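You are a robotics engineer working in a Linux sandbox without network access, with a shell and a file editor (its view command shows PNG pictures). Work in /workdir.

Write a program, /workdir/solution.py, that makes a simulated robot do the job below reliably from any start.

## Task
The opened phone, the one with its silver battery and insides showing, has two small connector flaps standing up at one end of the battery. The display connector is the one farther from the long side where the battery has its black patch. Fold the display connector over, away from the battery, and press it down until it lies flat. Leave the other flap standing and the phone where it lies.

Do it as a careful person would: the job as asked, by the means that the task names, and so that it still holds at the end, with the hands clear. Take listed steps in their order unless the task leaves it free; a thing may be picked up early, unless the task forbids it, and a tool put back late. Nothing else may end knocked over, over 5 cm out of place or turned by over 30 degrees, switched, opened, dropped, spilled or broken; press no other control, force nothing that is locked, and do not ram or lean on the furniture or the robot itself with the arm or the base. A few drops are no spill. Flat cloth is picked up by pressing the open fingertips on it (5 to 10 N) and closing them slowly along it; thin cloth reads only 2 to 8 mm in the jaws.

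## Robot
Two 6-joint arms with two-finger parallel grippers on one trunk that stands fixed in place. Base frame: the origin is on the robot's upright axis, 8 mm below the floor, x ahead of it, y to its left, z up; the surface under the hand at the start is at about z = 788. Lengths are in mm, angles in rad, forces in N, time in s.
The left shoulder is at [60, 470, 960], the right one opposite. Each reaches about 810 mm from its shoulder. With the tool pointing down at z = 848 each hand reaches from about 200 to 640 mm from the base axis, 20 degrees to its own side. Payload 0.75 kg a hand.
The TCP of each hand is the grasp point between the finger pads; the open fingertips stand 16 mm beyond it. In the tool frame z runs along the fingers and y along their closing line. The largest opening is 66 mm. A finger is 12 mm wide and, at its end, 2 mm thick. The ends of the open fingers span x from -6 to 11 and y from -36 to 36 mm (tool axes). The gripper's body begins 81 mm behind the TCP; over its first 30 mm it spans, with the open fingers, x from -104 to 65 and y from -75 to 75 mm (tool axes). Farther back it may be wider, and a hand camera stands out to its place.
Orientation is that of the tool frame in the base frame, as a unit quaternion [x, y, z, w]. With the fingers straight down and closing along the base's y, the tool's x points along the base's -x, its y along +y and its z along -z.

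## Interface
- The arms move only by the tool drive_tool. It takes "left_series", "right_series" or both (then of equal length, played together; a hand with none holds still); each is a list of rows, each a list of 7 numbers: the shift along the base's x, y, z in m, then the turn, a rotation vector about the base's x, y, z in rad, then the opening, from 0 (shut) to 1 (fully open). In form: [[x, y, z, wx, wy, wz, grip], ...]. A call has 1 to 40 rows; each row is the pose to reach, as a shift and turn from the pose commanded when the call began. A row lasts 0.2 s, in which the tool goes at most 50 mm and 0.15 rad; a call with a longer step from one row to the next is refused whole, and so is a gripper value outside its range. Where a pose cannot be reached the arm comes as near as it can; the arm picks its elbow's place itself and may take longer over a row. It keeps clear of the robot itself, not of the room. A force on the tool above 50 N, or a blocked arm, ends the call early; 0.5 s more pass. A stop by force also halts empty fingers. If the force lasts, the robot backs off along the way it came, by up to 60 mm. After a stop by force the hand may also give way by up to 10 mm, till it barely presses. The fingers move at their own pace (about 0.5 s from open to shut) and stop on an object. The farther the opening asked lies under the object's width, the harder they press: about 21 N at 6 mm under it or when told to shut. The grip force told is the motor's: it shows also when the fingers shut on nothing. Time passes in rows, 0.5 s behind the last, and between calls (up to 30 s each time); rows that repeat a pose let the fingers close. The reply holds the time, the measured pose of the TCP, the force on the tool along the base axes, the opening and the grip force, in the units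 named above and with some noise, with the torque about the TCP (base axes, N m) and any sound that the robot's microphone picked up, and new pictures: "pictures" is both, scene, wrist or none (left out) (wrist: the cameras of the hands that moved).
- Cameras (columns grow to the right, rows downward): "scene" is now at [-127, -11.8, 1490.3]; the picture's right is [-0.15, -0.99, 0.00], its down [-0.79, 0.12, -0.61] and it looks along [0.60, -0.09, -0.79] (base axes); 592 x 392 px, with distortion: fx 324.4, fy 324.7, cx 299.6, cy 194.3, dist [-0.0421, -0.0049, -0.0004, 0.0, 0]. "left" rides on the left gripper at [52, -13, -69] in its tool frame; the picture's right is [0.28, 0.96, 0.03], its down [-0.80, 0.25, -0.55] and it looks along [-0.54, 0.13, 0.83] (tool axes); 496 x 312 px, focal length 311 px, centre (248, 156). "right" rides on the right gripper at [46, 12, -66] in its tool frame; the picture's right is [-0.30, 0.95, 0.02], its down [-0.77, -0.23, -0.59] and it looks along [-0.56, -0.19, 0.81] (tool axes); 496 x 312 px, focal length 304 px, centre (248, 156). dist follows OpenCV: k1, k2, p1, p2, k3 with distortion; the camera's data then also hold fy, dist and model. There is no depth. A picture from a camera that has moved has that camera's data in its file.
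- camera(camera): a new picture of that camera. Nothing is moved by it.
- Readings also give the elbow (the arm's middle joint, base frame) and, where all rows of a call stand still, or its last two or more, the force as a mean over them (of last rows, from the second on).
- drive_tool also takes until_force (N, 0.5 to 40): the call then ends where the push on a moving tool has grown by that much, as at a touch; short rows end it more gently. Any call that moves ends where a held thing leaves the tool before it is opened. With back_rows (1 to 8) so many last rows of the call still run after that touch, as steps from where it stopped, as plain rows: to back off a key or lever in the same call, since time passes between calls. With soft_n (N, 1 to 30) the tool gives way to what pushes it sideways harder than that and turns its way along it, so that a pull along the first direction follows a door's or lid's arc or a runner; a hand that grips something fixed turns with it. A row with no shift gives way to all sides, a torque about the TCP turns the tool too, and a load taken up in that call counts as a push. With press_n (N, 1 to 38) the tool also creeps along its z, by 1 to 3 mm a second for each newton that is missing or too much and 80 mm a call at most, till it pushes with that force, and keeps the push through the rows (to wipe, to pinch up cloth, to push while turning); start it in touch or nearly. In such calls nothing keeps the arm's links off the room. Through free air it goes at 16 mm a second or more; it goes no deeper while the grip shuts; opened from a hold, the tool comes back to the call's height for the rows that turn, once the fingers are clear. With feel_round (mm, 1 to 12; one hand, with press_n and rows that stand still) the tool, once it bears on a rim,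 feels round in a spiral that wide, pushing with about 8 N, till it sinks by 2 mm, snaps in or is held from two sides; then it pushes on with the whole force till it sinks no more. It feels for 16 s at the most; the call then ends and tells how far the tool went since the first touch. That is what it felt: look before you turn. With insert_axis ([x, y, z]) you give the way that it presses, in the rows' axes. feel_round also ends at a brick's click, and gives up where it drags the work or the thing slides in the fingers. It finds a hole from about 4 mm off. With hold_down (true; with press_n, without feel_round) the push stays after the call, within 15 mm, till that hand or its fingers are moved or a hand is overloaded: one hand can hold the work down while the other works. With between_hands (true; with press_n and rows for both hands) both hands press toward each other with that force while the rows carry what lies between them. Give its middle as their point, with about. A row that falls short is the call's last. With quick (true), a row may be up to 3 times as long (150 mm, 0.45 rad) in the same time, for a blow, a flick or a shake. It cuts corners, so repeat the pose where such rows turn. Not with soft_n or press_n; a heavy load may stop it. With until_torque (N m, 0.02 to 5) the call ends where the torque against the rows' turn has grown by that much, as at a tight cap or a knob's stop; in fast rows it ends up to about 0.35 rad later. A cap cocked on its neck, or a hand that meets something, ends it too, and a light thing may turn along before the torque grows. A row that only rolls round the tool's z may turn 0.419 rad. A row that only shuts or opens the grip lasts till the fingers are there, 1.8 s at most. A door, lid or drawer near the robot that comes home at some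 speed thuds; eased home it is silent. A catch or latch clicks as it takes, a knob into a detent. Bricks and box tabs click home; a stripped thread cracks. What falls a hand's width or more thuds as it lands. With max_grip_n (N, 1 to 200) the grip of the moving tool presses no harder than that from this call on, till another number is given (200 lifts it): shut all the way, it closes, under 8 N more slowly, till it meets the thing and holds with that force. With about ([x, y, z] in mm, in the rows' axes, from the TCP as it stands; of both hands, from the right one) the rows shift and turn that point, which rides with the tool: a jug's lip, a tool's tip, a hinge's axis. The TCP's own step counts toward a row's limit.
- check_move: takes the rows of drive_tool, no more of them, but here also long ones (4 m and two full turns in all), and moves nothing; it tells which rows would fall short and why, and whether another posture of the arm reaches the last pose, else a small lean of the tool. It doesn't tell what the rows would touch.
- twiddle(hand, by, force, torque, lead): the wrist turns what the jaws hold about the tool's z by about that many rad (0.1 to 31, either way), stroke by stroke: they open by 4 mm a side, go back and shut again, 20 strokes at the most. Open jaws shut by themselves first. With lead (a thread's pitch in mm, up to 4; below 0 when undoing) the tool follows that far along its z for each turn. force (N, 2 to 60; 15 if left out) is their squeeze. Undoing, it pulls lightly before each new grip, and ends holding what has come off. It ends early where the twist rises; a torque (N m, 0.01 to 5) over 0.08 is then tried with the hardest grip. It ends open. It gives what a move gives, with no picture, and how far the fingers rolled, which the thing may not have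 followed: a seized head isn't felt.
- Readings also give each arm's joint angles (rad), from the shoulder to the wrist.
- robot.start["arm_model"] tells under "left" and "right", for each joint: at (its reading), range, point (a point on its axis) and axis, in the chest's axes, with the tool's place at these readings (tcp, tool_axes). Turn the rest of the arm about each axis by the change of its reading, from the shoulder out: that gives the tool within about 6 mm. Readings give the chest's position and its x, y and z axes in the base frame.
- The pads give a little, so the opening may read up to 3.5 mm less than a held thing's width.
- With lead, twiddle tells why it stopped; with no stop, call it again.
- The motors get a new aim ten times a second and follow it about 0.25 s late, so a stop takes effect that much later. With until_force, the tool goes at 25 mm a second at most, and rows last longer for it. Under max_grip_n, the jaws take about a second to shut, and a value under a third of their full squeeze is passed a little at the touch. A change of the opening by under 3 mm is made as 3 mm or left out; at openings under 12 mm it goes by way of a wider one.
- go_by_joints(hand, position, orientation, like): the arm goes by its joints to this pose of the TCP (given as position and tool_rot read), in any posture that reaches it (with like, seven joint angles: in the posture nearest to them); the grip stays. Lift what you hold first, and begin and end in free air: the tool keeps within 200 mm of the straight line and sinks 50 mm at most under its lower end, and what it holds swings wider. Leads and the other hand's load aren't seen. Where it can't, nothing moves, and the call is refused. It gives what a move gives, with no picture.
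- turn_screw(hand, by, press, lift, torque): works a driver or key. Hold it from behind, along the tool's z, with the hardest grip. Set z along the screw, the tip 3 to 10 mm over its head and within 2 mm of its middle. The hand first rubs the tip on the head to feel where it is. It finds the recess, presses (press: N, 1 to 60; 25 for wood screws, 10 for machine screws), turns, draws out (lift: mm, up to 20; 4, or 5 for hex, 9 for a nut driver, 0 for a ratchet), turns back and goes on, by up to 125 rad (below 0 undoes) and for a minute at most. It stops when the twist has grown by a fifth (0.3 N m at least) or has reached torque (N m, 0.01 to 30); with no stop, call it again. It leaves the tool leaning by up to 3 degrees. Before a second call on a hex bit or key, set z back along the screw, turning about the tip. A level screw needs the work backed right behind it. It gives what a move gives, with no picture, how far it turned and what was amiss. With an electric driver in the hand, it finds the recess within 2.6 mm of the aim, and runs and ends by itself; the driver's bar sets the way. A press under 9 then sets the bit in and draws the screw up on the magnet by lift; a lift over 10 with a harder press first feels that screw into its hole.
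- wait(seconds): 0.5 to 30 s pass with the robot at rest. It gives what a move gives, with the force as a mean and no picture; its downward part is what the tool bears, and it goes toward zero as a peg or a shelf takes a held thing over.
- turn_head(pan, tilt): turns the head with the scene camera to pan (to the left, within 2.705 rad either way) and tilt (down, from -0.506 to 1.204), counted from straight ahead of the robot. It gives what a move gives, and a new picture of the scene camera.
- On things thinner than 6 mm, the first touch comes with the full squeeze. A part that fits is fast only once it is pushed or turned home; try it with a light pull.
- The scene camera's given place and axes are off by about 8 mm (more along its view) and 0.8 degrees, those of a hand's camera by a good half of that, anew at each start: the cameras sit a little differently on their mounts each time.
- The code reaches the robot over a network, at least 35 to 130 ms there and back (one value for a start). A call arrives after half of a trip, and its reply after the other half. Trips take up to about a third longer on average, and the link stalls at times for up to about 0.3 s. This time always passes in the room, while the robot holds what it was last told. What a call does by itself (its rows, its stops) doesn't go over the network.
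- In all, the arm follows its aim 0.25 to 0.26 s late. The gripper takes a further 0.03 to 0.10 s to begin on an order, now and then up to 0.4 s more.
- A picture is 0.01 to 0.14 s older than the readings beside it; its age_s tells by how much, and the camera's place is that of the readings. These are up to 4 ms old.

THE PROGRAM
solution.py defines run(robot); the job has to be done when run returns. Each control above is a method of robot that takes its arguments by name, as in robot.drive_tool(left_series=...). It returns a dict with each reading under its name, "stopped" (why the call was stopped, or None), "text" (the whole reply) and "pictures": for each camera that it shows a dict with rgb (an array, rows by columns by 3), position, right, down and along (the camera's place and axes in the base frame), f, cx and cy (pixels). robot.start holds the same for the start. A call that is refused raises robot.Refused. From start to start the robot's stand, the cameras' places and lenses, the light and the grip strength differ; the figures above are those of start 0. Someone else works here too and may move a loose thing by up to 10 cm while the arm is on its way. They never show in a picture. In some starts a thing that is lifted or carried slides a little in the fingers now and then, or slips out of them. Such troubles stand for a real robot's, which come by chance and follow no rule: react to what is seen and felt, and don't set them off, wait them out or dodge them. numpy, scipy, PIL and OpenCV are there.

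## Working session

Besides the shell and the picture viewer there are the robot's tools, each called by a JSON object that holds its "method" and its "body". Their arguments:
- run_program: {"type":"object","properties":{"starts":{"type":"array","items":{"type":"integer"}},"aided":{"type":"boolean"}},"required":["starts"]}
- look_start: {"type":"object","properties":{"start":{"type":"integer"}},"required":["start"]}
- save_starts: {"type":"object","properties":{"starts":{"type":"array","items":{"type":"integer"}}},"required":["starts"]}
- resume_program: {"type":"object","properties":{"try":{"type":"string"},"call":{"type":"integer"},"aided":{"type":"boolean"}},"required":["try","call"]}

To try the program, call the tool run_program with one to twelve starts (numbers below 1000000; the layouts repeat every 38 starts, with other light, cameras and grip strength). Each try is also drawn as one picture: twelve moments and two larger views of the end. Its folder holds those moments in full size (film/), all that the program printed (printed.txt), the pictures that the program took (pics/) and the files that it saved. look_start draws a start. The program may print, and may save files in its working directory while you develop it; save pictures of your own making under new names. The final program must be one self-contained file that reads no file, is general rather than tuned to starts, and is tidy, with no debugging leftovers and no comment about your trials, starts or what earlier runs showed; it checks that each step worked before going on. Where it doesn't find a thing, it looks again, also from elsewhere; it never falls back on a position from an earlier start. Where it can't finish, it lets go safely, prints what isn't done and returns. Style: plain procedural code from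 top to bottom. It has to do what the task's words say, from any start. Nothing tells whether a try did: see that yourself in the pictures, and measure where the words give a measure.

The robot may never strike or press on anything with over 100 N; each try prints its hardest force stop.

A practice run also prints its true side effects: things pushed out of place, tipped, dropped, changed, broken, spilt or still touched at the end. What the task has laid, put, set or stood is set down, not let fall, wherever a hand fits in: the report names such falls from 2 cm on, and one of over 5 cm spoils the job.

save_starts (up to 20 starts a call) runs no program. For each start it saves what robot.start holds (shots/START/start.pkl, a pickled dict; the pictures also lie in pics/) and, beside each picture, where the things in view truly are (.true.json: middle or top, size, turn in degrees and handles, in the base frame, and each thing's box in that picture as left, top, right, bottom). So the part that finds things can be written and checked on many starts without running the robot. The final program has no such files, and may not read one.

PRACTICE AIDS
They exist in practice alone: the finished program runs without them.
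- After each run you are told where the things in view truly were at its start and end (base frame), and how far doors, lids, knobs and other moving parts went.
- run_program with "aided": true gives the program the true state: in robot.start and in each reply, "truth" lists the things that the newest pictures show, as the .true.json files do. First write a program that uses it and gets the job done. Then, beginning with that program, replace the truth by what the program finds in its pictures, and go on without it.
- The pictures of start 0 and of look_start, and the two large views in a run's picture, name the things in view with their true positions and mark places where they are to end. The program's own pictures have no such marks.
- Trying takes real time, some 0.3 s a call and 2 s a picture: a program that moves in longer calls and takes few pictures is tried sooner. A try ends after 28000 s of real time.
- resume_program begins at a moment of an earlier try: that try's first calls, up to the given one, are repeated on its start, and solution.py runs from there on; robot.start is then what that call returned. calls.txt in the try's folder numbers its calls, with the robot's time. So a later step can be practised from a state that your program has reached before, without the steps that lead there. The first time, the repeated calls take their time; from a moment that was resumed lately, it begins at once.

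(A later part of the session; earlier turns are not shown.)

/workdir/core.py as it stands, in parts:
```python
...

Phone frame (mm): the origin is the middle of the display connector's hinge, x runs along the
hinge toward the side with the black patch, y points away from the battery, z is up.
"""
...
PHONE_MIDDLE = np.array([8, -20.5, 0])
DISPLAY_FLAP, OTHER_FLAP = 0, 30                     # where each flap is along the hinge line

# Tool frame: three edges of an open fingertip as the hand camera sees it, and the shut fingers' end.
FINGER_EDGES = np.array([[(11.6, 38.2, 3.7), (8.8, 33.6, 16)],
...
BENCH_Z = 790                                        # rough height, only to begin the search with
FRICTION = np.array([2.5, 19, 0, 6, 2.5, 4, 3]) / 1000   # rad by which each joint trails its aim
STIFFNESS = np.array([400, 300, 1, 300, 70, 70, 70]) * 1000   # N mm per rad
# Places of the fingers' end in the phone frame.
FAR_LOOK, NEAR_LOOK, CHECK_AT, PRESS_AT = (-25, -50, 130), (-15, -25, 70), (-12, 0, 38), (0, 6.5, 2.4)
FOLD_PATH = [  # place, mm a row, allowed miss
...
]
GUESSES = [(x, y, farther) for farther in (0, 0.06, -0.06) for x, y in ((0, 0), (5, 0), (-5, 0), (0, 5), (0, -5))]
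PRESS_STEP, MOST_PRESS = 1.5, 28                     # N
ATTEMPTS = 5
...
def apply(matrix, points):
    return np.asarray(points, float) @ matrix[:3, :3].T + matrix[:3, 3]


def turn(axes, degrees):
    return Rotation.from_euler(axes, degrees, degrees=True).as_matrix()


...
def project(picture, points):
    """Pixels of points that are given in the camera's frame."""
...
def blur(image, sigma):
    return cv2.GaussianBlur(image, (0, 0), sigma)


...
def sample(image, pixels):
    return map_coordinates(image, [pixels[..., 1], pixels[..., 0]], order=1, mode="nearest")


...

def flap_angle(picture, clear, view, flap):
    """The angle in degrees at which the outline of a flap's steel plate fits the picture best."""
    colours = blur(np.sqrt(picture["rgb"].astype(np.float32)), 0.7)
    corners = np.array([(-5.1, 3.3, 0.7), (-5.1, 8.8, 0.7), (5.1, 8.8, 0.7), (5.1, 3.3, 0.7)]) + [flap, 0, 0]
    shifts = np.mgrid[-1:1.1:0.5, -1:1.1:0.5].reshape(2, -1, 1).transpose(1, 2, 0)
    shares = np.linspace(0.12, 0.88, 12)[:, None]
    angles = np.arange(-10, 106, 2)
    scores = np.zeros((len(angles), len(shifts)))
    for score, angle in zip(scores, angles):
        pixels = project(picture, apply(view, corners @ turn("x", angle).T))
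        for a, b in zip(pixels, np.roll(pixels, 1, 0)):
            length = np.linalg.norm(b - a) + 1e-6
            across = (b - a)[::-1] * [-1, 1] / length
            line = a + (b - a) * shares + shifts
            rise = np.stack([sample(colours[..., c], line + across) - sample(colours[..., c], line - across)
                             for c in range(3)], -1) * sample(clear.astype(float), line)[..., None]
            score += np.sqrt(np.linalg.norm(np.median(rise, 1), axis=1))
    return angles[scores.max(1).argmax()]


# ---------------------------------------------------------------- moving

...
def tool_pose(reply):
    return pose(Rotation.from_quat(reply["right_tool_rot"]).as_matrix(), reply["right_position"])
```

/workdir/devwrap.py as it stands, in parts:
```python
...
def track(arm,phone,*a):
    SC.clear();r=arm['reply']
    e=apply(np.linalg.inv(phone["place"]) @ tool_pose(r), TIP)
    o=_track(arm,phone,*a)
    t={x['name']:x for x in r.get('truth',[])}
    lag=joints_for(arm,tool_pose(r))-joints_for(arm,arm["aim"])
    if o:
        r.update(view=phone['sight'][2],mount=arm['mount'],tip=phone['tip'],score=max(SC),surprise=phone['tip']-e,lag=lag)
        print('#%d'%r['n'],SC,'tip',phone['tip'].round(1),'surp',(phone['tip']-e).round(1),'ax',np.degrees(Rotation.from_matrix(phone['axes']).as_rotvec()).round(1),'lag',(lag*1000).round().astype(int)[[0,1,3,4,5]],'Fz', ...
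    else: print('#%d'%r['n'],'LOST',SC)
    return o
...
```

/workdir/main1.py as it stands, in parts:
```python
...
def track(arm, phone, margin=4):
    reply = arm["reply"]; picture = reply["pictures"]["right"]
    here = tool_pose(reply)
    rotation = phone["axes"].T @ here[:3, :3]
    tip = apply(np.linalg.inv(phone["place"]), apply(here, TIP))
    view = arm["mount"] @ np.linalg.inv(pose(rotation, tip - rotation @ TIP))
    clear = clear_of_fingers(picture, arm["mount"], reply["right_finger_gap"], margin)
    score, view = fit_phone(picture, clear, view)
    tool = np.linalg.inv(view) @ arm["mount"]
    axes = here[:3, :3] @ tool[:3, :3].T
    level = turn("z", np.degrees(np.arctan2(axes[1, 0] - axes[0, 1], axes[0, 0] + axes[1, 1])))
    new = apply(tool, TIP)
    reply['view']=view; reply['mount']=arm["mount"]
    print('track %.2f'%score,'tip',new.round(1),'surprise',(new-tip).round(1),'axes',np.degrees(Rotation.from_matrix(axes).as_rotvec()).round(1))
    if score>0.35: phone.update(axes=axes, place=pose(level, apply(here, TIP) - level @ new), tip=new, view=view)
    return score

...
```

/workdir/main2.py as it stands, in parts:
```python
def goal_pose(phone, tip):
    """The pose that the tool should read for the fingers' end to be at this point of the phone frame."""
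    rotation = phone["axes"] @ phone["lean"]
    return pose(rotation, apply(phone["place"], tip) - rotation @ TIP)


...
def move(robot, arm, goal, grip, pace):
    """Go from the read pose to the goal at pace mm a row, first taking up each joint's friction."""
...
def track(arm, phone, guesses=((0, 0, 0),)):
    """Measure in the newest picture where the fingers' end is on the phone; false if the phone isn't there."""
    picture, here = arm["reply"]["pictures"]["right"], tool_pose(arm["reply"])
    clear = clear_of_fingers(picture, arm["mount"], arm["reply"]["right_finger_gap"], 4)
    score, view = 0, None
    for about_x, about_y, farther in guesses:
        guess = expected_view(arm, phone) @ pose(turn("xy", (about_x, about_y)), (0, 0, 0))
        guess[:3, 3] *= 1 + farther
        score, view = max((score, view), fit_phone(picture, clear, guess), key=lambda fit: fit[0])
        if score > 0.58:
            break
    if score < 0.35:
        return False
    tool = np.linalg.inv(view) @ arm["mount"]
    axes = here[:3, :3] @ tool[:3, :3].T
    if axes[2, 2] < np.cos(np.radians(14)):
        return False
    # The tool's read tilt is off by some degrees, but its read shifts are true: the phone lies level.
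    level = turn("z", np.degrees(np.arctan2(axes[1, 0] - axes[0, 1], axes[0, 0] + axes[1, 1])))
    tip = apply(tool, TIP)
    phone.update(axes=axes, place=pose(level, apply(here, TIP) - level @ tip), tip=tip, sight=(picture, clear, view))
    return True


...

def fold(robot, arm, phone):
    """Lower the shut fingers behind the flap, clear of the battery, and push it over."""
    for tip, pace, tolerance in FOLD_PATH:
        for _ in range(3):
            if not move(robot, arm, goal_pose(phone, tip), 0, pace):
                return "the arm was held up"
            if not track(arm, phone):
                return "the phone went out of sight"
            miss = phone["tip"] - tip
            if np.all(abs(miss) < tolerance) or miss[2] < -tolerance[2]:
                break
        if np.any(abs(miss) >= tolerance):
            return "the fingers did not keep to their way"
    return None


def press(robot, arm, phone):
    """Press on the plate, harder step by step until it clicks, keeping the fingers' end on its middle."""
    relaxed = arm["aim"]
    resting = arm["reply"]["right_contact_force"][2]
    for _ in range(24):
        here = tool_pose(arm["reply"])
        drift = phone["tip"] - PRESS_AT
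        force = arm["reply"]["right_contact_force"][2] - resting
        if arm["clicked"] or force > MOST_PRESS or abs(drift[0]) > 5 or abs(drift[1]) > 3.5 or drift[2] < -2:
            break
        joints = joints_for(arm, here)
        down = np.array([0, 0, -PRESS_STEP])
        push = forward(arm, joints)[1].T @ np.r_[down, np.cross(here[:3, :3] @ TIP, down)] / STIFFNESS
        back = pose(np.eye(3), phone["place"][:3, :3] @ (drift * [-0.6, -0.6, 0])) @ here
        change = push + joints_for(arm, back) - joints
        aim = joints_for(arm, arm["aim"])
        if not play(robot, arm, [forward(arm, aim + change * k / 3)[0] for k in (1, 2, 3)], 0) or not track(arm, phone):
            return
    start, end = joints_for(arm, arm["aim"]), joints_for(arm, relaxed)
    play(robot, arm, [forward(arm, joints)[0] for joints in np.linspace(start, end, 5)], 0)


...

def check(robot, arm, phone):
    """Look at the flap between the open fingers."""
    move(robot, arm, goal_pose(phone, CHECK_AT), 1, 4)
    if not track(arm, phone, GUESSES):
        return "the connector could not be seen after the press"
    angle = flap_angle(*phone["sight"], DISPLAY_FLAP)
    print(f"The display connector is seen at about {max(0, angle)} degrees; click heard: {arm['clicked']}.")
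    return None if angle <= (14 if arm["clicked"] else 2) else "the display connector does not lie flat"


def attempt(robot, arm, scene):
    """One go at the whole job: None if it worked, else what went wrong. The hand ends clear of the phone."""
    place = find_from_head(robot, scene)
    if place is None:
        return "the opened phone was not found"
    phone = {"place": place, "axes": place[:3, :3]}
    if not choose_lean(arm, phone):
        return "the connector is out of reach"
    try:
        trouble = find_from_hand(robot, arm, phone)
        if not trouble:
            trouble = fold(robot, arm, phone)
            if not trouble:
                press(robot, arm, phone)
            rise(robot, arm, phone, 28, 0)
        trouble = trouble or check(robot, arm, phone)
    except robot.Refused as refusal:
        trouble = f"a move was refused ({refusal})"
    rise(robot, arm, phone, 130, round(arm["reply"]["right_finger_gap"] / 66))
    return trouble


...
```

```bash
cd /workdir && cat runs/009*/dev.txt; cat core.py main2.py > solution.py
```

```text
(0, 1, 0) [-1.1 -1.2  5.1]       0   1 |   0 -20 |   0  22 |   1  -0 |   0 -11 |   0  -2
(0, 1, 0) [-1.2 -2.4  4.4]       0  -0 |   1 -21 |   0  27 |   0  -2 |   0 -12 |   0  -3
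(0, 1, 0) [-1.5 -2.7  2.4]       0  -0 |   6 -19 |  -4  28 |   0  -2 |   0 -14 |   3  -2
(0, 1, 0) [-1.5 -3.7  2.4]       0  -2 |   0 -21 |   0  33 |   0  -1 |   2 -16 |   0  -4
(0, 1, 0) [-1.1 -3.3  2.5]       2  -2 |   5 -19 | -10  29 |  -1  -1 |   3 -14 |   4  -3
(0, 1, 0) [-1.8 -3.7  1.4]       1  -2 |   3 -20 |  -2  34 |   0   1 |   0 -16 |   0  -5
(0, 1, 0) [-0.8 -3.6  2.1]       0  -3 |   2 -20 |  -5  32 |   0   1 |   0 -17 |   2  -4
(0, 1, 0) [-1.2 -3.1  2.7]       2  -2 |   2 -21 |  -7  32 |   0   4 |   4 -17 |   5  -3
(0, 1, 0) [-1.1 -4.1  2.8]       0  -4 |   0 -24 |   0  37 |   0   5 |   0 -18 |   0  -6
(0, 1, 0) [-1.3 -3.2  1.6]       4  -2 |   5 -20 |  -7  35 |   0   5 |   0 -20 |   2  -4
(0, 1, 0) [-1.  -3.6  2.2]       0  -3 |   3 -21 |  -6  35 |  -2   5 |   5 -18 |   3  -5
(0, 1, 0) [-0.8 -3.7  2.1]       1  -4 |   2 -21 |  -6  35 |   0   5 |   2 -18 |   2  -5
(0, 1, 0) [-1.6 -3.1  2. ]       2  -2 |   4 -22 |  -6  36 |  -2   5 |   3 -20 |   3  -4
(0, 1, 0) [-1.4 -3.7  1.7]       0  -3 |   3 -22 |  -5  39 |   0   5 |   2 -21 |   2  -6
(0, 1, 0) [-2.1 -3.2  1.7]       4  -2 |   4 -23 |  -5  40 |  -2   5 |   0 -22 |   3  -6
(0, 1, 0) [-1.8 -3.4  1.5]       0  -2 |   1 -23 |  -5  40 |   0   5 |   2 -22 |   0  -7
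(0, 1, 0) [-1.7 -3.4  2.3]       1  -2 |   2 -24 |  -6  40 |  -1   5 |   3 -21 |   4  -4
(0, 1, 0) [-1.6 -3.4  2.2]       2  -2 |   4 -23 |  -5  39 |   0   5 |   2 -21 |   2  -4
(0, 1, 0) [-1.3 -4.   2.2]       0  -3 |   3 -24 |  -5  41 |  -2   5 |   2 -22 |   1  -6
(0, 1, 0) [-1.9 -3.1  2.3]       4  -1 |   4 -24 |  -7  40 |  -2   4 |   3 -21 |   6  -3
(0, 1, 0) [-1.4 -3.1  2.3]       0  -2 |   3 -22 |  -9  37 |   0   4 |   4 -20 |   1  -4
(0, 1, 0) [-1.8 -3.2  2.3]       1  -2 |   2 -24 |  -3  41 |  -2   4 |   0 -22 |   4  -4
(0, 1, 0) [-1.8 -3.5  2.4]       2  -2 |   2 -25 |  -6  43 |   0   5 |   3 -22 |   2  -4
(0, 1, 0) [-1.7 -3.3  2.1]       2  -2 |   5 -24 |  -8  41 |  -1   5 |   4 -22 |   3  -4
(0, 1, 0) [-1.9 -3.5  1. ]       0  -2 |   5 -22 |  -6  40 |  -2   4 |   2 -20 |   2  -4
(0, 1, 0) [-2.1 -3.6  1.1]       2  -2 |   2 -23 |  -5  42 |   0   4 |   1 -21 |   2  -4
(0, 1, 0) [-1.1 -3.8  1.2]       0  -3 |   5 -23 |  -9  42 |  -2   6 |   4 -23 |   1  -9
(0, 1, 0) [-1.3 -3.3  1.1]       1  -2 |   4 -22 |  -8  41 |  -2   5 |   3 -23 |   4  -7
(0, 1, 0) [-1.2 -3.5  1.7]       2  -3 |   1 -23 |  -5  41 |   0   5 |   4 -22 |   2  -7
(0, 1, 0) [-1.2 -3.8  1.7]       0  -3 |   4 -23 |  -6  40 |  -1   3 |   2 -20 |   3  -6
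(0, -1, 0) [-1.2 -2.8  1.7]       0  -1 |   0 -20 |   0  34 |   0   2 |   0 -17 |   0  -3
(0, -1, 0) [-1.2 -1.8  1.7]       0  -0 |  -2 -16 |   2  27 |   0   1 |   0 -15 |   0  -1
(0, -1, 0) [-1.2 -0.8  1.7]       0   1 |   0 -13 |   0  20 |   0  -0 |  -2 -12 |  -2   2
(0, -1, 0) [-2.1 -0.8 -0.3]       0   2 |   0 -11 |   7  22 |   0  -0 |  -2 -14 |  -1   2
(0, -1, 0) [-2.2  0.1 -0.4]       0   3 |   0  -8 |   0  17 |   0  -1 |   0 -12 |   0   4
(0, -1, 0) [-2.2 -1.  -3. ]      -2   2 |   0  -5 |   9  19 |   0  -2 |  -3 -12 |  -4   3
(0, -1, 0) [-2.8 -1.4 -5.4]      -1   3 |   0  -2 |   7  22 |   1  -1 |  -4 -14 |  -3  -1
(0, -1, 0) [-3.4 -1.4 -7.4]       0   3 |   0   2 |   7  20 |   2  -0 |  -3 -13 |   0   4
(0, -1, 0) [-4.  -2.1 -9.7]      -2   3 |   0   4 |   8  23 |   0  -2 |  -2 -13 |  -4   4
(0, -1, 0) [ -4.2  -2.3 -11.8]   -2   3 |   0   8 |   7  22 |   2  -2 |  -4 -14 |  -3   3
(0, -1, 0) [ -3.9  -2.8 -13.1]   -2   2 |  -2  11 |   4  21 |   2   1 |  -1 -13 |  -4   0
(0, -1, 0) [ -4.7  -2.3 -14.9]    0   3 |   0  15 |   7  19 |   0   0 |  -4 -13 |   0   2
(0, -1, 0) [ -5.3  -2.9 -17.3]   -1   3 |   0  19 |   9  19 |   1  -1 |  -3 -11 |  -3   4
(0, -1, 0) [ -5.3  -2.8 -18.2]   -2   4 |   0  20 |   1  18 |   2  -0 |   0 -13 |  -4   4
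(0, -1, 0) [ -6.5  -3.7 -21.4]    0   4 |   0  22 |  13  25 |   2  -1 |  -6 -17 |  -3   1
(0, -1, 0) [ -5.7  -4.  -22.3]   -2   3 |   0  27 |   1  18 |   0  -2 |  -1 -12 |  -4   1
(0, -1, 0) [ -6.1  -4.3 -21.7]   -2   3 |  -5  24 |   7  22 |   2  -1 |  -2 -12 |  -2   1
(0, -1, 0) [ -6.1  -3.3 -21.7]    0   4 |   0  27 |   0  16 |   0  -2 |   0 -10 |   0   3
(0, -1, 0) [ -6.1  -4.3 -21.9]   -3   3 |  -5  25 |  13  22 |   1  -1 |  -4 -13 |  -3   1
(0, -1, 0) [ -5.7  -3.9 -21.8]    0   3 |   0  27 |   1  17 |   0  -2 |   0 -10 |  -2   2
(0, -1, 0) [ -5.2  -4.6 -21.8]   -4   1 |  -5  26 |   7  18 |   2  -2 |  -3 -11 |  -5   2
(0, -1, 0) [ -5.4  -4.1 -21.5]    0   2 |  -2  27 |   5  16 |   0  -2 |  -2 -10 |   0   3
(0, -1, 0) [ -6.   -4.2 -21.8]   -1   3 |  -4  25 |   7  21 |   2  -2 |  -3 -13 |  -3   3
(0, -1, 0) [ -5.8  -3.6 -21.9]    0   3 |  -1  27 |   2  18 |   0  -0 |  -2 -13 |  -2   2
(0, -1, 0) [ -5.6  -3.7 -21.7]   -2   3 |  -4  27 |   7  17 |   2  -0 |  -2 -12 |  -2   2
(0, 3, 0) [ -5.5  -6.5 -21.3]    0  -1 |   0  19 |  -2  32 |   0   2 |   0 -17 |   0  -4
(0, 3, 0) [ -4.1  -6.6 -17. ]    2  -3 |   0  11 | -14  34 |   0   4 |   5 -18 |   7  -5
(0, 3, 0) [ -3.5  -5.3 -10.9]    5  -2 |   2   1 | -19  33 |  -4   4 |   9 -16 |   7  -6
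(0, 3, 0) [-2.3 -4.3 -5.8]       3  -2 |   0  -8 | -19  33 |  -3   3 |   7 -18 |   7  -7
(0, 3, 0) [-1.9 -3.2 -0.4]       6  -2 |   0 -17 | -16  35 |  -4   6 |   5 -19 |  10  -5
(0, 3, 0) [-1.5 -2.9  1.4]       3  -2 |   5 -21 | -17  38 |  -3   5 |   7 -21 |   6  -6
(0, 3, 0) [-1.6 -4.2  1.4]       2  -3 |   9 -26 | -16  47 |  -2   6 |   7 -26 |   5  -9
(0, 3, 0) [-1.6 -3.7  1. ]       5  -3 |  10 -24 | -19  46 |  -4   6 |   7 -26 |   9  -8
(0, 0, 0) [-1.5 -3.7  1. ]       0  -3 |   0 -24 |   0  45 |   0   6 |   0 -25 |   0  -8
(0, 0, 0) [-1.5 -3.7  1. ]       0  -3 |   0 -24 |   0  45 |   0   6 |   0 -25 |   0  -8
(0, 0, -1) [-1.5 -3.7  2. ]       0  -3 |   0 -25 |   0  44 |   0   5 |   0 -23 |   0  -8
(0, 0, -1) [-1.1 -3.1  2. ]       0  -2 |   6 -22 |  -5  38 |   0   5 |   0 -20 |   0  -6
(0, 0, -1) [-1.1 -3.2  3. ]       0  -2 |  -2 -22 |   0  34 |   0   2 |   0 -15 |   0  -3
(0, 0, -1) [-0.9 -3.   4.1]       0  -3 |   0 -24 |   0  34 |   0   4 |   0 -15 |   0  -4
(0, 0, -1) [-1.  -3.1  4. ]       0  -3 |   2 -24 |   0  35 |   0   4 |  -1 -16 |   0  -5
(0, 0, -1) [-0.5 -3.   4.3]       0  -3 |   1 -24 |   0  34 |   0   2 |  -2 -16 |   0  -4
(0, 0, -1) [-0.5 -2.4  5.6]       0  -2 |   0 -26 |   0  34 |   0   2 |  -4 -17 |   0  -3
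(0, 0, -1) [-0.9 -2.5  5.2]       0  -1 |   2 -25 |   0  32 |   0   1 |   0 -14 |   0  -2
(0, 0, -1) [-0.9 -2.6  4.7]       0  -1 |   4 -25 |   0  34 |   0   1 |  -1 -16 |   0  -0
(0, 0, -1) [-0.9 -2.8  3.7]       0  -2 |   1 -22 |   0  30 |   0   1 |   0 -13 |   0   0
(0, 0, -1) [-0.4 -2.1  5.3]       2  -1 |   0 -25 |   0  32 |   0   1 |  -7 -17 |   0  -0
(0, 0, -1) [-0.2 -2.   6. ]       0  -1 |   2 -26 |   0  32 |   0  -0 |  -2 -18 |  -2   1
(0, 0, -1) [ 0.  -1.7  6.2]       0  -1 |   2 -24 |   0  29 |   0  -1 |   0 -16 |   0   2
(0, 0, -1) [ 0.  -1.7  5.5]       0  -1 |   1 -24 |   0  29 |   0  -0 |  -4 -17 |  -2   1
(0, 0, -1) [ 0.2 -1.8  5.9]       0  -1 |   2 -24 |   0  28 |   0  -1 |   0 -16 |   0   1
```

```bash
cd /workdir && cat > cal.py <<'E'
import sys,pickle,glob
from core import *
from scipy.optimize import minimize
V=[]
for D in sorted(glob.glob('runs/00[78]*')):
    L=pickle.load(open(D+'/log.pkl','rb'))
    kc=[k for k,r in enumerate(L) if r.get('heard')][0]
    for k,r in enumerate(L):
        if k>kc and 'view' in r and 14<r['tip'][2]<80: V.append((D[9:],k,r))
def score(r,c):
    p=r['pictures']['right']
    if 'g' not in r: r['g']=blur(p['rgb'][...,1].astype(np.float32),0.7)
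    px=project(p,apply(r['view'],c));s=[]
    sh=np.linspace(.15,.85,12)[:,None]
    for a,b in zip(px,np.roll(px,1,0)):
        n=(b-a)[::-1]*[-1,1]/np.linalg.norm(b-a);n*=np.sign(n@(px.mean(0)-a))
        l=a+(b-a)*sh;s.append(np.mean(sample(r['g'],l+.7*n)-sample(r['g'],l-.7*n)))
    return np.array(s)
def C(q): return np.array([(q[0],q[2],q[4]),(q[0],q[3],q[4]),(q[1],q[3],q[4]),(q[1],q[2],q[4])])
o=minimize(lambda q:-sum(np.sqrt(score(r,C(q)).clip(0.01)).sum() for _,_,r in V),[-5.1,5.1,3.3,8.8,1.2],method='Nelder-Mead',options=dict(maxfev=600));print(o.x.round(2))
for D,k,r in V:
    if r['right_finger_gap']>50:
        o2=minimize(lambda q:-np.sqrt(score(r,C([*q,o.x[4]])).clip(0.01)).sum(),o.x[:4],method='Nelder-Mead')
        print(D,k,r['tip'].round(),o2.x.round(2),score(r,C([*o2.x,o.x[4]])).round(), apply(np.linalg.inv(r['view']),[0,0,0]).round())
E
python cal.py
```

```text
[-5.06  5.06  4.11  9.57  0.78]
start3 13 [-10.   2.  41.] [-5.12  5.13  4.09  9.67] [41. 64. 64. 58.] [-53. -41. 105.]
start7 15 [-12.   0.  39.] [-5.07  5.02  4.16  9.55] [ 66. 103. 105.  98.] [-58. -20. 121.]
start0 33 [-9. -0. 41.] [-5.01  5.03  4.15  9.56] [68. 87. 87. 85.] [-49. -26. 114.]
start1 13 [-9.  1. 41.] [-5.1   5.07  4.14  9.59] [52. 89. 90. 79.] [-61. -30. 115.]
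start10 24 [-10.   1.  40.] [-5.08  5.05  4.14  9.58] [44. 72. 74. 65.] [-48. -32. 112.]
start13 16 [-10.   2.  41.] [-5.14  5.11  4.08  9.61] [34. 50. 52. 49.] [-67. -14. 130.]
start18 14 [-10.   1.  41.] [-5.12  5.11  4.12  9.62] [50. 66. 71. 67.] [-55. -27. 120.]
start25 13 [-10.   1.  40.] [-5.08  5.17  4.05  9.62] [45. 81. 78. 75.] [-52. -15. 112.]
start25 18 [-11. -28.  69.] [-5.03  5.15  4.07  9.71] [39. 62. 71. 69.] [-52. -44. 142.]
start25 27 [-10. -25.  70.] [-5.    5.11  4.01  9.68] [39. 55. 70. 68.] [-50. -40. 143.]
start25 35 [-10.   0.  40.] [-5.08  5.13  4.08  9.6 ] [49. 84. 80. 78.] [-51. -16. 113.]
start25 40 [-14. -26.  67.] [-5.06  5.12  4.06  9.67] [42. 66. 78. 75.] [-54. -42. 140.]
start25 48 [-11.   1.  41.] [-5.08  5.18  4.06  9.63] [43. 77. 78. 72.] [-52. -15. 114.]
start25 53 [-10. -27.  68.] [-5.03  5.13  4.09  9.72] [38. 57. 72. 70.] [-50. -43. 141.]
start25 61 [-10.   0.  39.] [-5.05  5.09  4.14  9.57] [53. 87. 84. 77.] [-51. -16. 112.]
start27 15 [-10.   2.  40.] [-5.12  5.2   4.11  9.66] [32. 50. 51. 46.] [-57. -31. 111.]
start37 14 [-9.  1. 41.] [-5.03  5.01  4.11  9.49] [60. 87. 83. 82.] [-51. -17. 115.]
start37 19 [-15. -25.  67.] [-5.05  4.99  4.12  9.6 ] [63. 84. 93. 86.] [-57. -44. 142.]
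start37 27 [-9.  2. 41.] [-5.02  4.99  4.11  9.47] [63. 92. 90. 85.] [-51. -17. 115.]
start37 32 [-16. -27.  66.] [-5.06  4.99  4.12  9.59] [65. 89. 96. 90.] [-57. -45. 141.]
start37 40 [-10.   1.  41.] [-5.03  5.03  4.13  9.52] [62. 92. 86. 83.] [-52. -18. 115.]
start37 45 [-17. -25.  66.] [-5.04  5.03  4.12  9.59] [62. 84. 93. 86.] [-58. -43. 141.]
start37 53 [-9.  2. 41.] [-5.05  4.96  4.12  9.51] [61. 90. 87. 86.] [-51. -17. 115.]
start37 58 [-17. -26.  68.] [-5.11  4.98  4.13  9.63] [62. 85. 95. 87.] [-58. -45. 142.]
start37 66 [-10.   1.  40.] [-5.03  5.    4.13  9.5 ] [57. 83. 80. 78.] [-52. -17. 115.]
```

```bash
cd /workdir && python - <<'E'
import re
s=open('core.py').read()
a=s.index('def flap_angle');b=s.index('# ---------------------------------------------------------------- moving')
s=s[:a]+'''def flap_angle(picture, view):
    """The angle in degrees at which the display connector's bright plate is seen; 90 if its face doesn't show."""
    brightness = np.log(blur(picture["rgb"][..., 1].astype(np.float32), 0.7) + 10)
    best = (0.12, 90)
    for angle in range(-8, 70):
        corners = project(picture, apply(view, PLATE @ turn("x", angle).T))
        contrasts = []
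        for a, b in zip(corners, np.roll(corners, 1, 0)):
            inward = (b - a)[::-1] * [-0.7, 0.7] / (np.linalg.norm(b - a) + 1e-6)
            line = np.linspace(a, b, 16)[2:-2]
            contrasts.append(np.mean(sample(brightness, line + inward) - sample(brightness, line - inward)))
        best = max(best, (np.prod(np.clip(contrasts, 0, None)) ** 0.25, angle))
    return max(0, best[1])


def other_flap_stands(picture, view):
    """True if the gold socket under the other flap shows, with much less blue in it than the battery has."""
    gold, silver = (cv2.getRectSubPix(picture["rgb"], (3, 5), tuple(pixel.tolist())).mean((0, 1)) + 1
                    for pixel in project(picture, apply(view, [(OTHER_FLAP, 6.8, -0.7), (20, -4, 2)])))
    return gold[2] / gold[0] < 0.8 * silver[2] / silver[0]


'''+s[b:]
s=s.replace('''# where each flap is along the hinge line
''','''# where each flap is along the hinge line
PLATE = np.array([(-5.1, 4.1, 0.8), (-5.1, 9.6, 0.8), (5.1, 9.6, 0.8), (5.1, 4.1, 0.8)])   # when it lies flat
''')
s=s.replace("np.array([2.5, 19, 0, 6, 2.5, 4, 3])","np.array([2.5, 20, 0, 8, 2.5, 4, 3])")
a=s.index('FAR_LOOK, NEAR_LOOK');b=s.index('GUESSES =')
s=s[:a]+'''FAR_LOOK, NEAR_LOOK, CHECK_AT, PRESS_AT = (-25, -50, 130), (-15, -40, 70), (-12, 0, 38), (0, 7, 2.4)
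FOLD_PATH = [  # place, mm a row, allowed miss
    ((0, -32, 34), 7, (8, 8, 8)),
    ((0, -21, 21), 4, (6, 6, 6)),
    ((0, -14, 13), 3, (4, 4, 4)),
    ((0, -10, 9), 2, (4, 3.5, 3)),
    ((0, -6.5, 6.7), 1.5, (3.5, 2.5, 2)),
    ((0, -3, 6.3), 1.5, (3.5, 2.5, 2.2)),
    ((0, 0.5, 6.3), 1.5, (3.5, 2.5, 2.5)),
    ((0, 3.5, 6), 1.5, (3.5, 2.5, 2.5)),
    ((0, 6.5, 5), 1.5, (3.5, 1.8, 2.5)),
]
'''+s[b:]
s=s.replace("PRESS_STEP, MOST_PRESS = 1.5, 28 ","PRESS_STEP, MOST_PRESS = 1.5, 20 ")
open('core.py','w').write(s)

s=open('main2.py').read()
a=s.index('def fold(');b=s.index('def press(')
s=s[:a]+'''def fold(robot, arm, phone):
    """Lower the shut fingers behind the flap and push it over, on a way along which no joint has to turn back."""
    for tip, pace, tolerance in FOLD_PATH:
        if not move(robot, arm, goal_pose(phone, tip), 0, pace):
            return "the arm was held up"
        if not track(arm, phone):
            return "the phone went out of sight"
        if np.any(abs(phone["tip"] - tip) > tolerance):
            return "the fingers did not keep to their way"
        phone["lean"] = phone["axes"].T @ tool_pose(arm["reply"])[:3, :3]
    return None


'''+s[b:]
s=s.replace('sight=(picture, clear, view)','view=view')
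a=s.index('def check(');b=s.index('def attempt(')
s=s[:a]+'''def check(robot, arm, phone):
    """Look at both flaps between the open fingers."""
    move(robot, arm, goal_pose(phone, CHECK_AT), 1, 4)
    if not track(arm, phone, GUESSES):
        return "the connector could not be seen after the press"
    picture = arm["reply"]["pictures"]["right"]
    angle = flap_angle(picture, phone["view"])
    print(f"The display connector is seen at {angle} degrees, with {'a' if arm['clicked'] else 'no'} click heard.")
    if not other_flap_stands(picture, phone["view"]):
        print("Not as asked: the other flap does not seem to stand.")
    if angle > (6 if arm["clicked"] else 3):
        arm["clicked"] = False
        return "the display connector does not lie flat"
    return None


'''+s[b:]
open('main2.py','w').write(s)
s=open('devwrap.py').read().replace("phone['sight'][2]","phone['view']")
open('devwrap.py','w').write(s)
E
cat > ang.py <<'E'
import sys,pickle,glob
from core import *
for D in sorted(glob.glob(sys.argv[1])):
    L=pickle.load(open(D+'/log.pkl','rb'))
    kc=([k for k,r in enumerate(L) if r.get('heard')]+[999])[0]
    print(D[5:],' '.join('%s%d@%d%s'%('F' if k>kc else 's',flap_angle(r['pictures']['right'],r['view']),r['tip'][2],'' if other_flap_stands(r['pictures']['right'],r['view']) else '!') for k,r in enumerate(L) if 'view' in r and r['tip'][2]<80 and r['right_finger_gap']>50))
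E
python ang.py 'runs/00[78]*'
```

```text
007_start3 s90@66 F90@41
007_start7 s90@67 F90@38
008_start0 s90@70 s90@62 s90@68 F90@41
008_start1 s90@67 F90@40
008_start10 s90@66 s90@63 F90@40
008_start13 s90@65 F90@40
008_start18 s90@67 F90@40
008_start25 s90@66 F90@39 F90@68 F90@69 F90@40 F90@66 F90@40 F90@67 F90@38
008_start27 s90@68 F90@40
008_start37 s90@66 F90@40 F90@67 F90@40 F90@66 F90@40 F90@66 F90@41 F90@67 F90@40
```

```bash
cd /workdir && sed -i 's/\[::-1\] \* \[-0.7, 0.7\]/[::-1] * [0.7, -0.7]/' core.py && python ang.py 'runs/00[78]*'
```

```text
007_start3 s42@66 F1@41
007_start7 s39@67 F0@38
008_start0 s90@70 s53@62 s54@68 F0@41
008_start1 s90@67 F0@40
008_start10 s50@66 s51@63 F0@40
008_start13 s90@65 F0@40
008_start18 s90@67 F1@40
008_start25 s90@66 F1@39 F2@68 F2@69 F0@40 F1@66 F1@40 F2@67 F0@38
008_start27 s39@68 F1@40
008_start37 s90@66 F0@40 F1@67 F0@40 F1@66 F0@40 F1@66 F0@41 F0@67 F0@40
```

```bash
cd /workdir && python - <<'E'
s=open('core.py').read()
s=s.replace('''PLATE = np.array([(-5.1, 4.1, 0.8), (-5.1, 9.6, 0.8), (5.1, 9.6, 0.8), (5.1, 4.1, 0.8)])   # when it lies flat
''','''HINGE = np.array([0, 0.8, 0])
PLATE = np.array([(-5.1, 3.3, 0.8), (-5.1, 8.8, 0.8), (5.1, 8.8, 0.8), (5.1, 3.3, 0.8)])   # flat, from the hinge
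''').replace('PLATE @ turn("x", angle).T)','HINGE + PLATE @ turn("x", angle).T)')
s=s.replace("the origin is the middle of the display connector's hinge, x runs along the\nhinge toward","the origin is at the foot of the display connector, x runs along its\nhinge toward")
open('core.py','w').write(s)
E
python ang.py 'runs/00[78]*'
cat > exp2.py <<'E'

_press=press
N=[0]
def press(robot,arm,phone):
    N[0]+=1
    if N[0]==1:
        move(robot,arm,goal_pose(phone,(0,7,3.4)),0,1.5);track(arm,phone);return
    _press(robot,arm,phone)
_play=play
def play(robot,arm,*a):
    o=_play(robot,arm,*a);arm['clicked']=False;return o
E
cat core.py main2.py exp2.py devwrap.py > solution.py
```

```text
007_start3 s42@66 F1@41
007_start7 s40@67 F0@38
008_start0 s90@70 s55@62 s56@68 F0@41
008_start1 s90@67 F0@40
008_start10 s53@66 s52@63 F0@40
008_start13 s90@65 F0@40
008_start18 s90@67 F1@40
008_start25 s90@66 F1@39 F3@68 F2@69 F0@40 F2@66 F1@40 F2@67 F0@38
008_start27 s40@68 F1@40
008_start37 s90@66 F0@40 F1@67 F0@40 F1@66 F0@40 F1@66 F0@41 F0@67 F0@40
```

{"method": "run_program", "body": {"starts": [0,10,25], "aided": true}}

```text
start 0: the program ran to its end; ended at 111 s after 50 calls; force stops 0; side effects: none; picture: runs/010_start0/film.png
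truly, at the start (base frame, mm): display connector middle [467.0, 12.0, 802.0], turned to 96.0 degrees (shut 0.0, open 100.0); phone battery middle [471.0, -29.0, 796.0], turned -95.0 degrees; steel tweezers middle [499.0, -176.0, 795.0], turned 13.0 degrees; steel tweezers leg middle [500.0, -182.0, 795.0], turned to -0.0 degrees (shut 0.0, open 5.0); grey precision screwdriver middle [460.0, -220.0, 799.0], turned -174.0 degrees; opened phone middle [473.0, -9.0, 794.0], turned -95.0 degrees; phone power key middle [437.0, 13.0, 795.0], slid to -0.0 (shut 0.0, open 1.0); grey screwdriver swivel cap middle [513.0, -215.0, 800.0], turned to 0.0 degrees (shut 0.0, open 360.0); pink precision screwdriver middle [484.0, -241.0, 798.0], turned 176.0 degrees; phone volume key middle [439.0, 40.0, 795.0], slid to -0.0 (shut 0.0, open 1.0); silicone repair mat middle [549.0, -81.0, 790.0], turned -93.0 degrees; rubber band middle [533.0, -205.0, 792.0]; metal spudger middle [507.0, -234.0, 792.0], turned -175.0 degrees; main board middle [478.0, 40.0, 795.0], turned -93.0 degrees; cleaning toothbrush middle [474.0, -265.0, 800.0], turned -5.0 degrees; sim tray middle [568.0, -60.0, 793.0], turned -78.0 degrees
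truly, at the end (base frame, mm): display connector middle [468.0, 19.0, 796.0], turned to -0.0 degrees (shut 0.0, open 100.0); battery connector middle [497.0, 10.0, 802.0], turned to 96.0 degrees (shut 0.0, open 100.0); phone power key middle [437.0, 14.0, 795.0], slid to -0.0 (shut 0.0, open 1.0); phone battery middle [471.0, -28.0, 796.0], turned -95.0 degrees; opened phone middle [473.0, -8.0, 794.0], turned -95.0 degrees; main board middle [478.0, 41.0, 795.0], turned -94.0 degrees; pry card middle [459.0, 97.0, 791.0], turned -13.0 degrees; board cover middle [569.0, -2.0, 793.0], turned -94.0 degrees; phone back cover middle [570.0, -48.0, 792.0], turned -95.0 degrees; taped camera module middle [468.0, 194.0, 907.0], turned -3.0 degrees; sim tray middle [568.0, -60.0, 793.0], turned -78.0 degrees; silicone repair mat middle [550.0, -81.0, 790.0], turned -93.0 degrees; blue sticker middle [421.0, 200.0, 877.0], turned -3.0 degrees; lens sticker strip middle [517.0, 195.0, 871.0], turned -3.0 degrees; wooden-handled pry stick middle [603.0, 102.0, 795.0], turned -6.0 degrees; phone middle frame middle [608.0, -84.0, 805.0], turned -95.0 degrees
truly, parts that move: display connector turns from 0 (shut) to 100 (open) degrees: 96 at the start, -0 to 96 on the way, -0 at the end; steel tweezers leg turns from 0 (shut) to 5 (open) degrees: -0 at the start, -0 to -0 on the way, -0 at the end; phone power key slides from 0 (shut) to 1 (open) mm: -0 at the start, -0 to -0 on the way, -0 at the end; grey screwdriver swivel cap turns from 0 (shut) to 360 (open) degrees: 0 at the start, 0 to 0 on the way, 0 at the end; phone volume key slides from 0 (shut) to 1 (open) mm: -0 at the start, -0 to -0 on the way, -0 at the end; battery connector turns from 0 (shut) to 100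 (open) degrees: 96 at the start, 96 to 96 on the way, 96 at the end
The display connector is seen at 13 degrees, with no click heard.
Backing off: the display connector does not lie flat.
The display connector is seen at 1 degrees, with no click heard.
Done: the display connector is folded over and pressed flat.

start 10: the program ran to its end; ended at 112 s after 51 calls; force stops 0; side effects: none; picture: runs/010_start10/film.png
truly, at the start (base frame, mm): display connector middle [426.0, 75.0, 793.0], turned to 62.1 degrees (shut 0.0, open 100.0); carded battery middle [484.0, 400.0, 944.0], turned -106.0 degrees; green display box middle [491.0, 331.0, 890.0], turned -83.0 degrees; taped camera module middle [397.0, 252.0, 899.0], turned 6.0 degrees; green display box middle [491.0, 332.0, 851.0], turned -83.0 degrees; lens sticker strip middle [444.0, 260.0, 863.0], turned 6.0 degrees; blue sticker middle [349.0, 250.0, 869.0], turned 6.0 degrees; green display box middle [491.0, 332.0, 811.0], turned -84.0 degrees; display box middle [480.0, 337.0, 785.0], turned -84.0 degrees; touch panel box middle [460.0, 443.0, 790.0], turned -84.0 degrees; screen protector pack middle [514.0, 225.0, 793.0], turned -82.0 degrees; soldering iron middle [401.0, -296.0, 853.0], turned -167.0 degrees; grey precision screwdriver middle [458.0, -159.0, 791.0], turned -165.0 degrees; wooden-handled pry stick middle [545.0, 183.0, 786.0], turned 4.0 degrees; steel tweezers middle [489.0, -108.0, 786.0], turned 23.0 degrees; flux pen middle [559.0, 185.0, 794.0], turned 5.0 degrees
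truly, at the end (base frame, mm): display connector middle [427.0, 79.0, 787.0], turned to -0.0 degrees (shut 0.0, open 100.0); carded battery middle [484.0, 400.0, 944.0], turned -106.0 degrees; green display box middle [491.0, 331.0, 890.0], turned -83.0 degrees; battery connector middle [458.0, 75.0, 793.0], turned to 96.0 degrees (shut 0.0, open 100.0); phone power key middle [398.0, 69.0, 786.0], slid to -0.0 (shut 0.0, open 1.0); phone battery middle [439.0, 33.0, 787.0], turned -86.0 degrees; opened phone middle [437.0, 53.0, 785.0], turned -86.0 degrees; phone volume key middle [396.0, 95.0, 786.0], slid to -0.0 (shut 0.0, open 1.0); main board middle [434.0, 102.0, 786.0], turned -84.0 degrees; taped camera module middle [397.0, 252.0, 899.0], turned 6.0 degrees; green display box middle [491.0, 332.0, 851.0], turned -83.0 degrees; pry card middle [404.0, 154.0, 783.0], turned -4.0 degrees; lens sticker strip middle [444.0, 260.0, 863.0], turned 6.0 degrees; board cover middle [529.0, 75.0, 785.0], turned -85.0 degrees; phone back cover middle [538.0, 30.0, 784.0], turned -85.0 degrees; silicone repair mat middle [523.0, -6.0, 782.0], turned -84.0 degrees
truly, parts that move: display connector turns from 0 (shut) to 100 (open) degrees: 62.1 at the start, -0 to 62.1 on the way, -0 at the end; phone power key slides from 0 (shut) to 1 (open) mm: -0 at the start, -0 to -0 on the way, -0 at the end; battery connector turns from 0 (shut) to 100 (open) degrees: 96 at the start, 96 to 96 on the way, 96 at the end; phone volume key slides from 0 (shut) to 1 (open) mm: -0 at the start, -0 to -0 on the way, -0 at the end; steel tweezers leg turns from 0 (shut) to 5 (open) degrees: -0 at the start, -0 to -0 on the way, -0 at the end
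The display connector is seen at 14 degrees, with no click heard.
Backing off: the display connector does not lie flat.
The display connector is seen at 0 degrees, with no click heard.
Done: the display connector is folded over and pressed flat.

start 25: the program ran to its end; ended at 116 s after 49 calls; force stops 0; side effects: none; picture: runs/010_start25/film.png
truly, at the start (base frame, mm): display connector middle [411.0, -20.0, 788.0], turned to 98.4 degrees (shut 0.0, open 100.0); taped camera module middle [406.0, 162.0, 894.0], turned -1.0 degrees; lens sticker strip middle [455.0, 165.0, 857.0], turned -1.0 degrees; carded battery middle [507.0, 290.0, 939.0], turned -78.0 degrees; green display box middle [510.0, 229.0, 888.0], turned -91.0 degrees; green display box middle [510.0, 229.0, 848.0], turned -91.0 degrees; green display box middle [510.0, 230.0, 807.0], turned -91.0 degrees; pry card middle [400.0, 65.0, 777.0], turned -11.0 degrees; display box middle [500.0, 236.0, 780.0], turned -91.0 degrees; screen protector pack middle [519.0, 120.0, 787.0], turned -90.0 degrees; main board middle [421.0, 9.0, 781.0], turned -91.0 degrees; wooden-handled pry stick middle [544.0, 75.0, 781.0], turned -4.0 degrees; touch panel box middle [494.0, 344.0, 785.0], turned -91.0 degrees; steel tweezers middle [450.0, -206.0, 781.0], turned 15.0 degrees; soldering iron middle [339.0, -381.0, 848.0], turned -174.0 degrees; grey precision screwdriver middle [413.0, -252.0, 785.0], turned -172.0 degrees
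truly, at the end (base frame, mm): display connector middle [413.0, -13.0, 782.0], turned to -0.0 degrees (shut 0.0, open 100.0); taped camera module middle [406.0, 162.0, 894.0], turned -1.0 degrees; battery connector middle [442.0, -21.0, 788.0], turned to 96.0 degrees (shut 0.0, open 100.0); phone battery middle [418.0, -60.0, 782.0], turned -93.0 degrees; opened phone middle [419.0, -40.0, 780.0], turned -93.0 degrees; main board middle [422.0, 9.0, 781.0], turned -92.0 degrees; lens sticker strip middle [455.0, 165.0, 857.0], turned -1.0 degrees; pry card middle [401.0, 65.0, 777.0], turned -11.0 degrees; carded battery middle [507.0, 290.0, 939.0], turned -78.0 degrees; green display box middle [510.0, 229.0, 888.0], turned -91.0 degrees; board cover middle [514.0, -30.0, 780.0], turned -92.0 degrees; phone back cover middle [517.0, -76.0, 779.0], turned -93.0 degrees; sim tray middle [515.0, -88.0, 780.0], turned -76.0 degrees; silicone repair mat middle [497.0, -110.0, 777.0], turned -91.0 degrees; green display box middle [510.0, 229.0, 848.0], turned -91.0 degrees; wooden-handled pry stick middle [544.0, 75.0, 781.0], turned -4.0 degrees
truly, parts that move: display connector turns from 0 (shut) to 100 (open) degrees: 98.4 at the start, -0 to 98.4 on the way, -0 at the end; battery connector turns from 0 (shut) to 100 (open) degrees: 96 at the start, 96 to 96 on the way, 96 at the end; steel tweezers leg turns from 0 (shut) to 5 (open) degrees: -0 at the start, -0 to -0 on the way, -0 at the end; phone power key slides from 0 (shut) to 1 (open) mm: -0 at the start, -0 to -0 on the way, -0 at the end
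The display connector is seen at 14 degrees, with no click heard.
Backing off: the display connector does not lie flat.
The display connector is seen at 0 degrees, with no click heard.
Done: the display connector is folded over and pressed flat.
```

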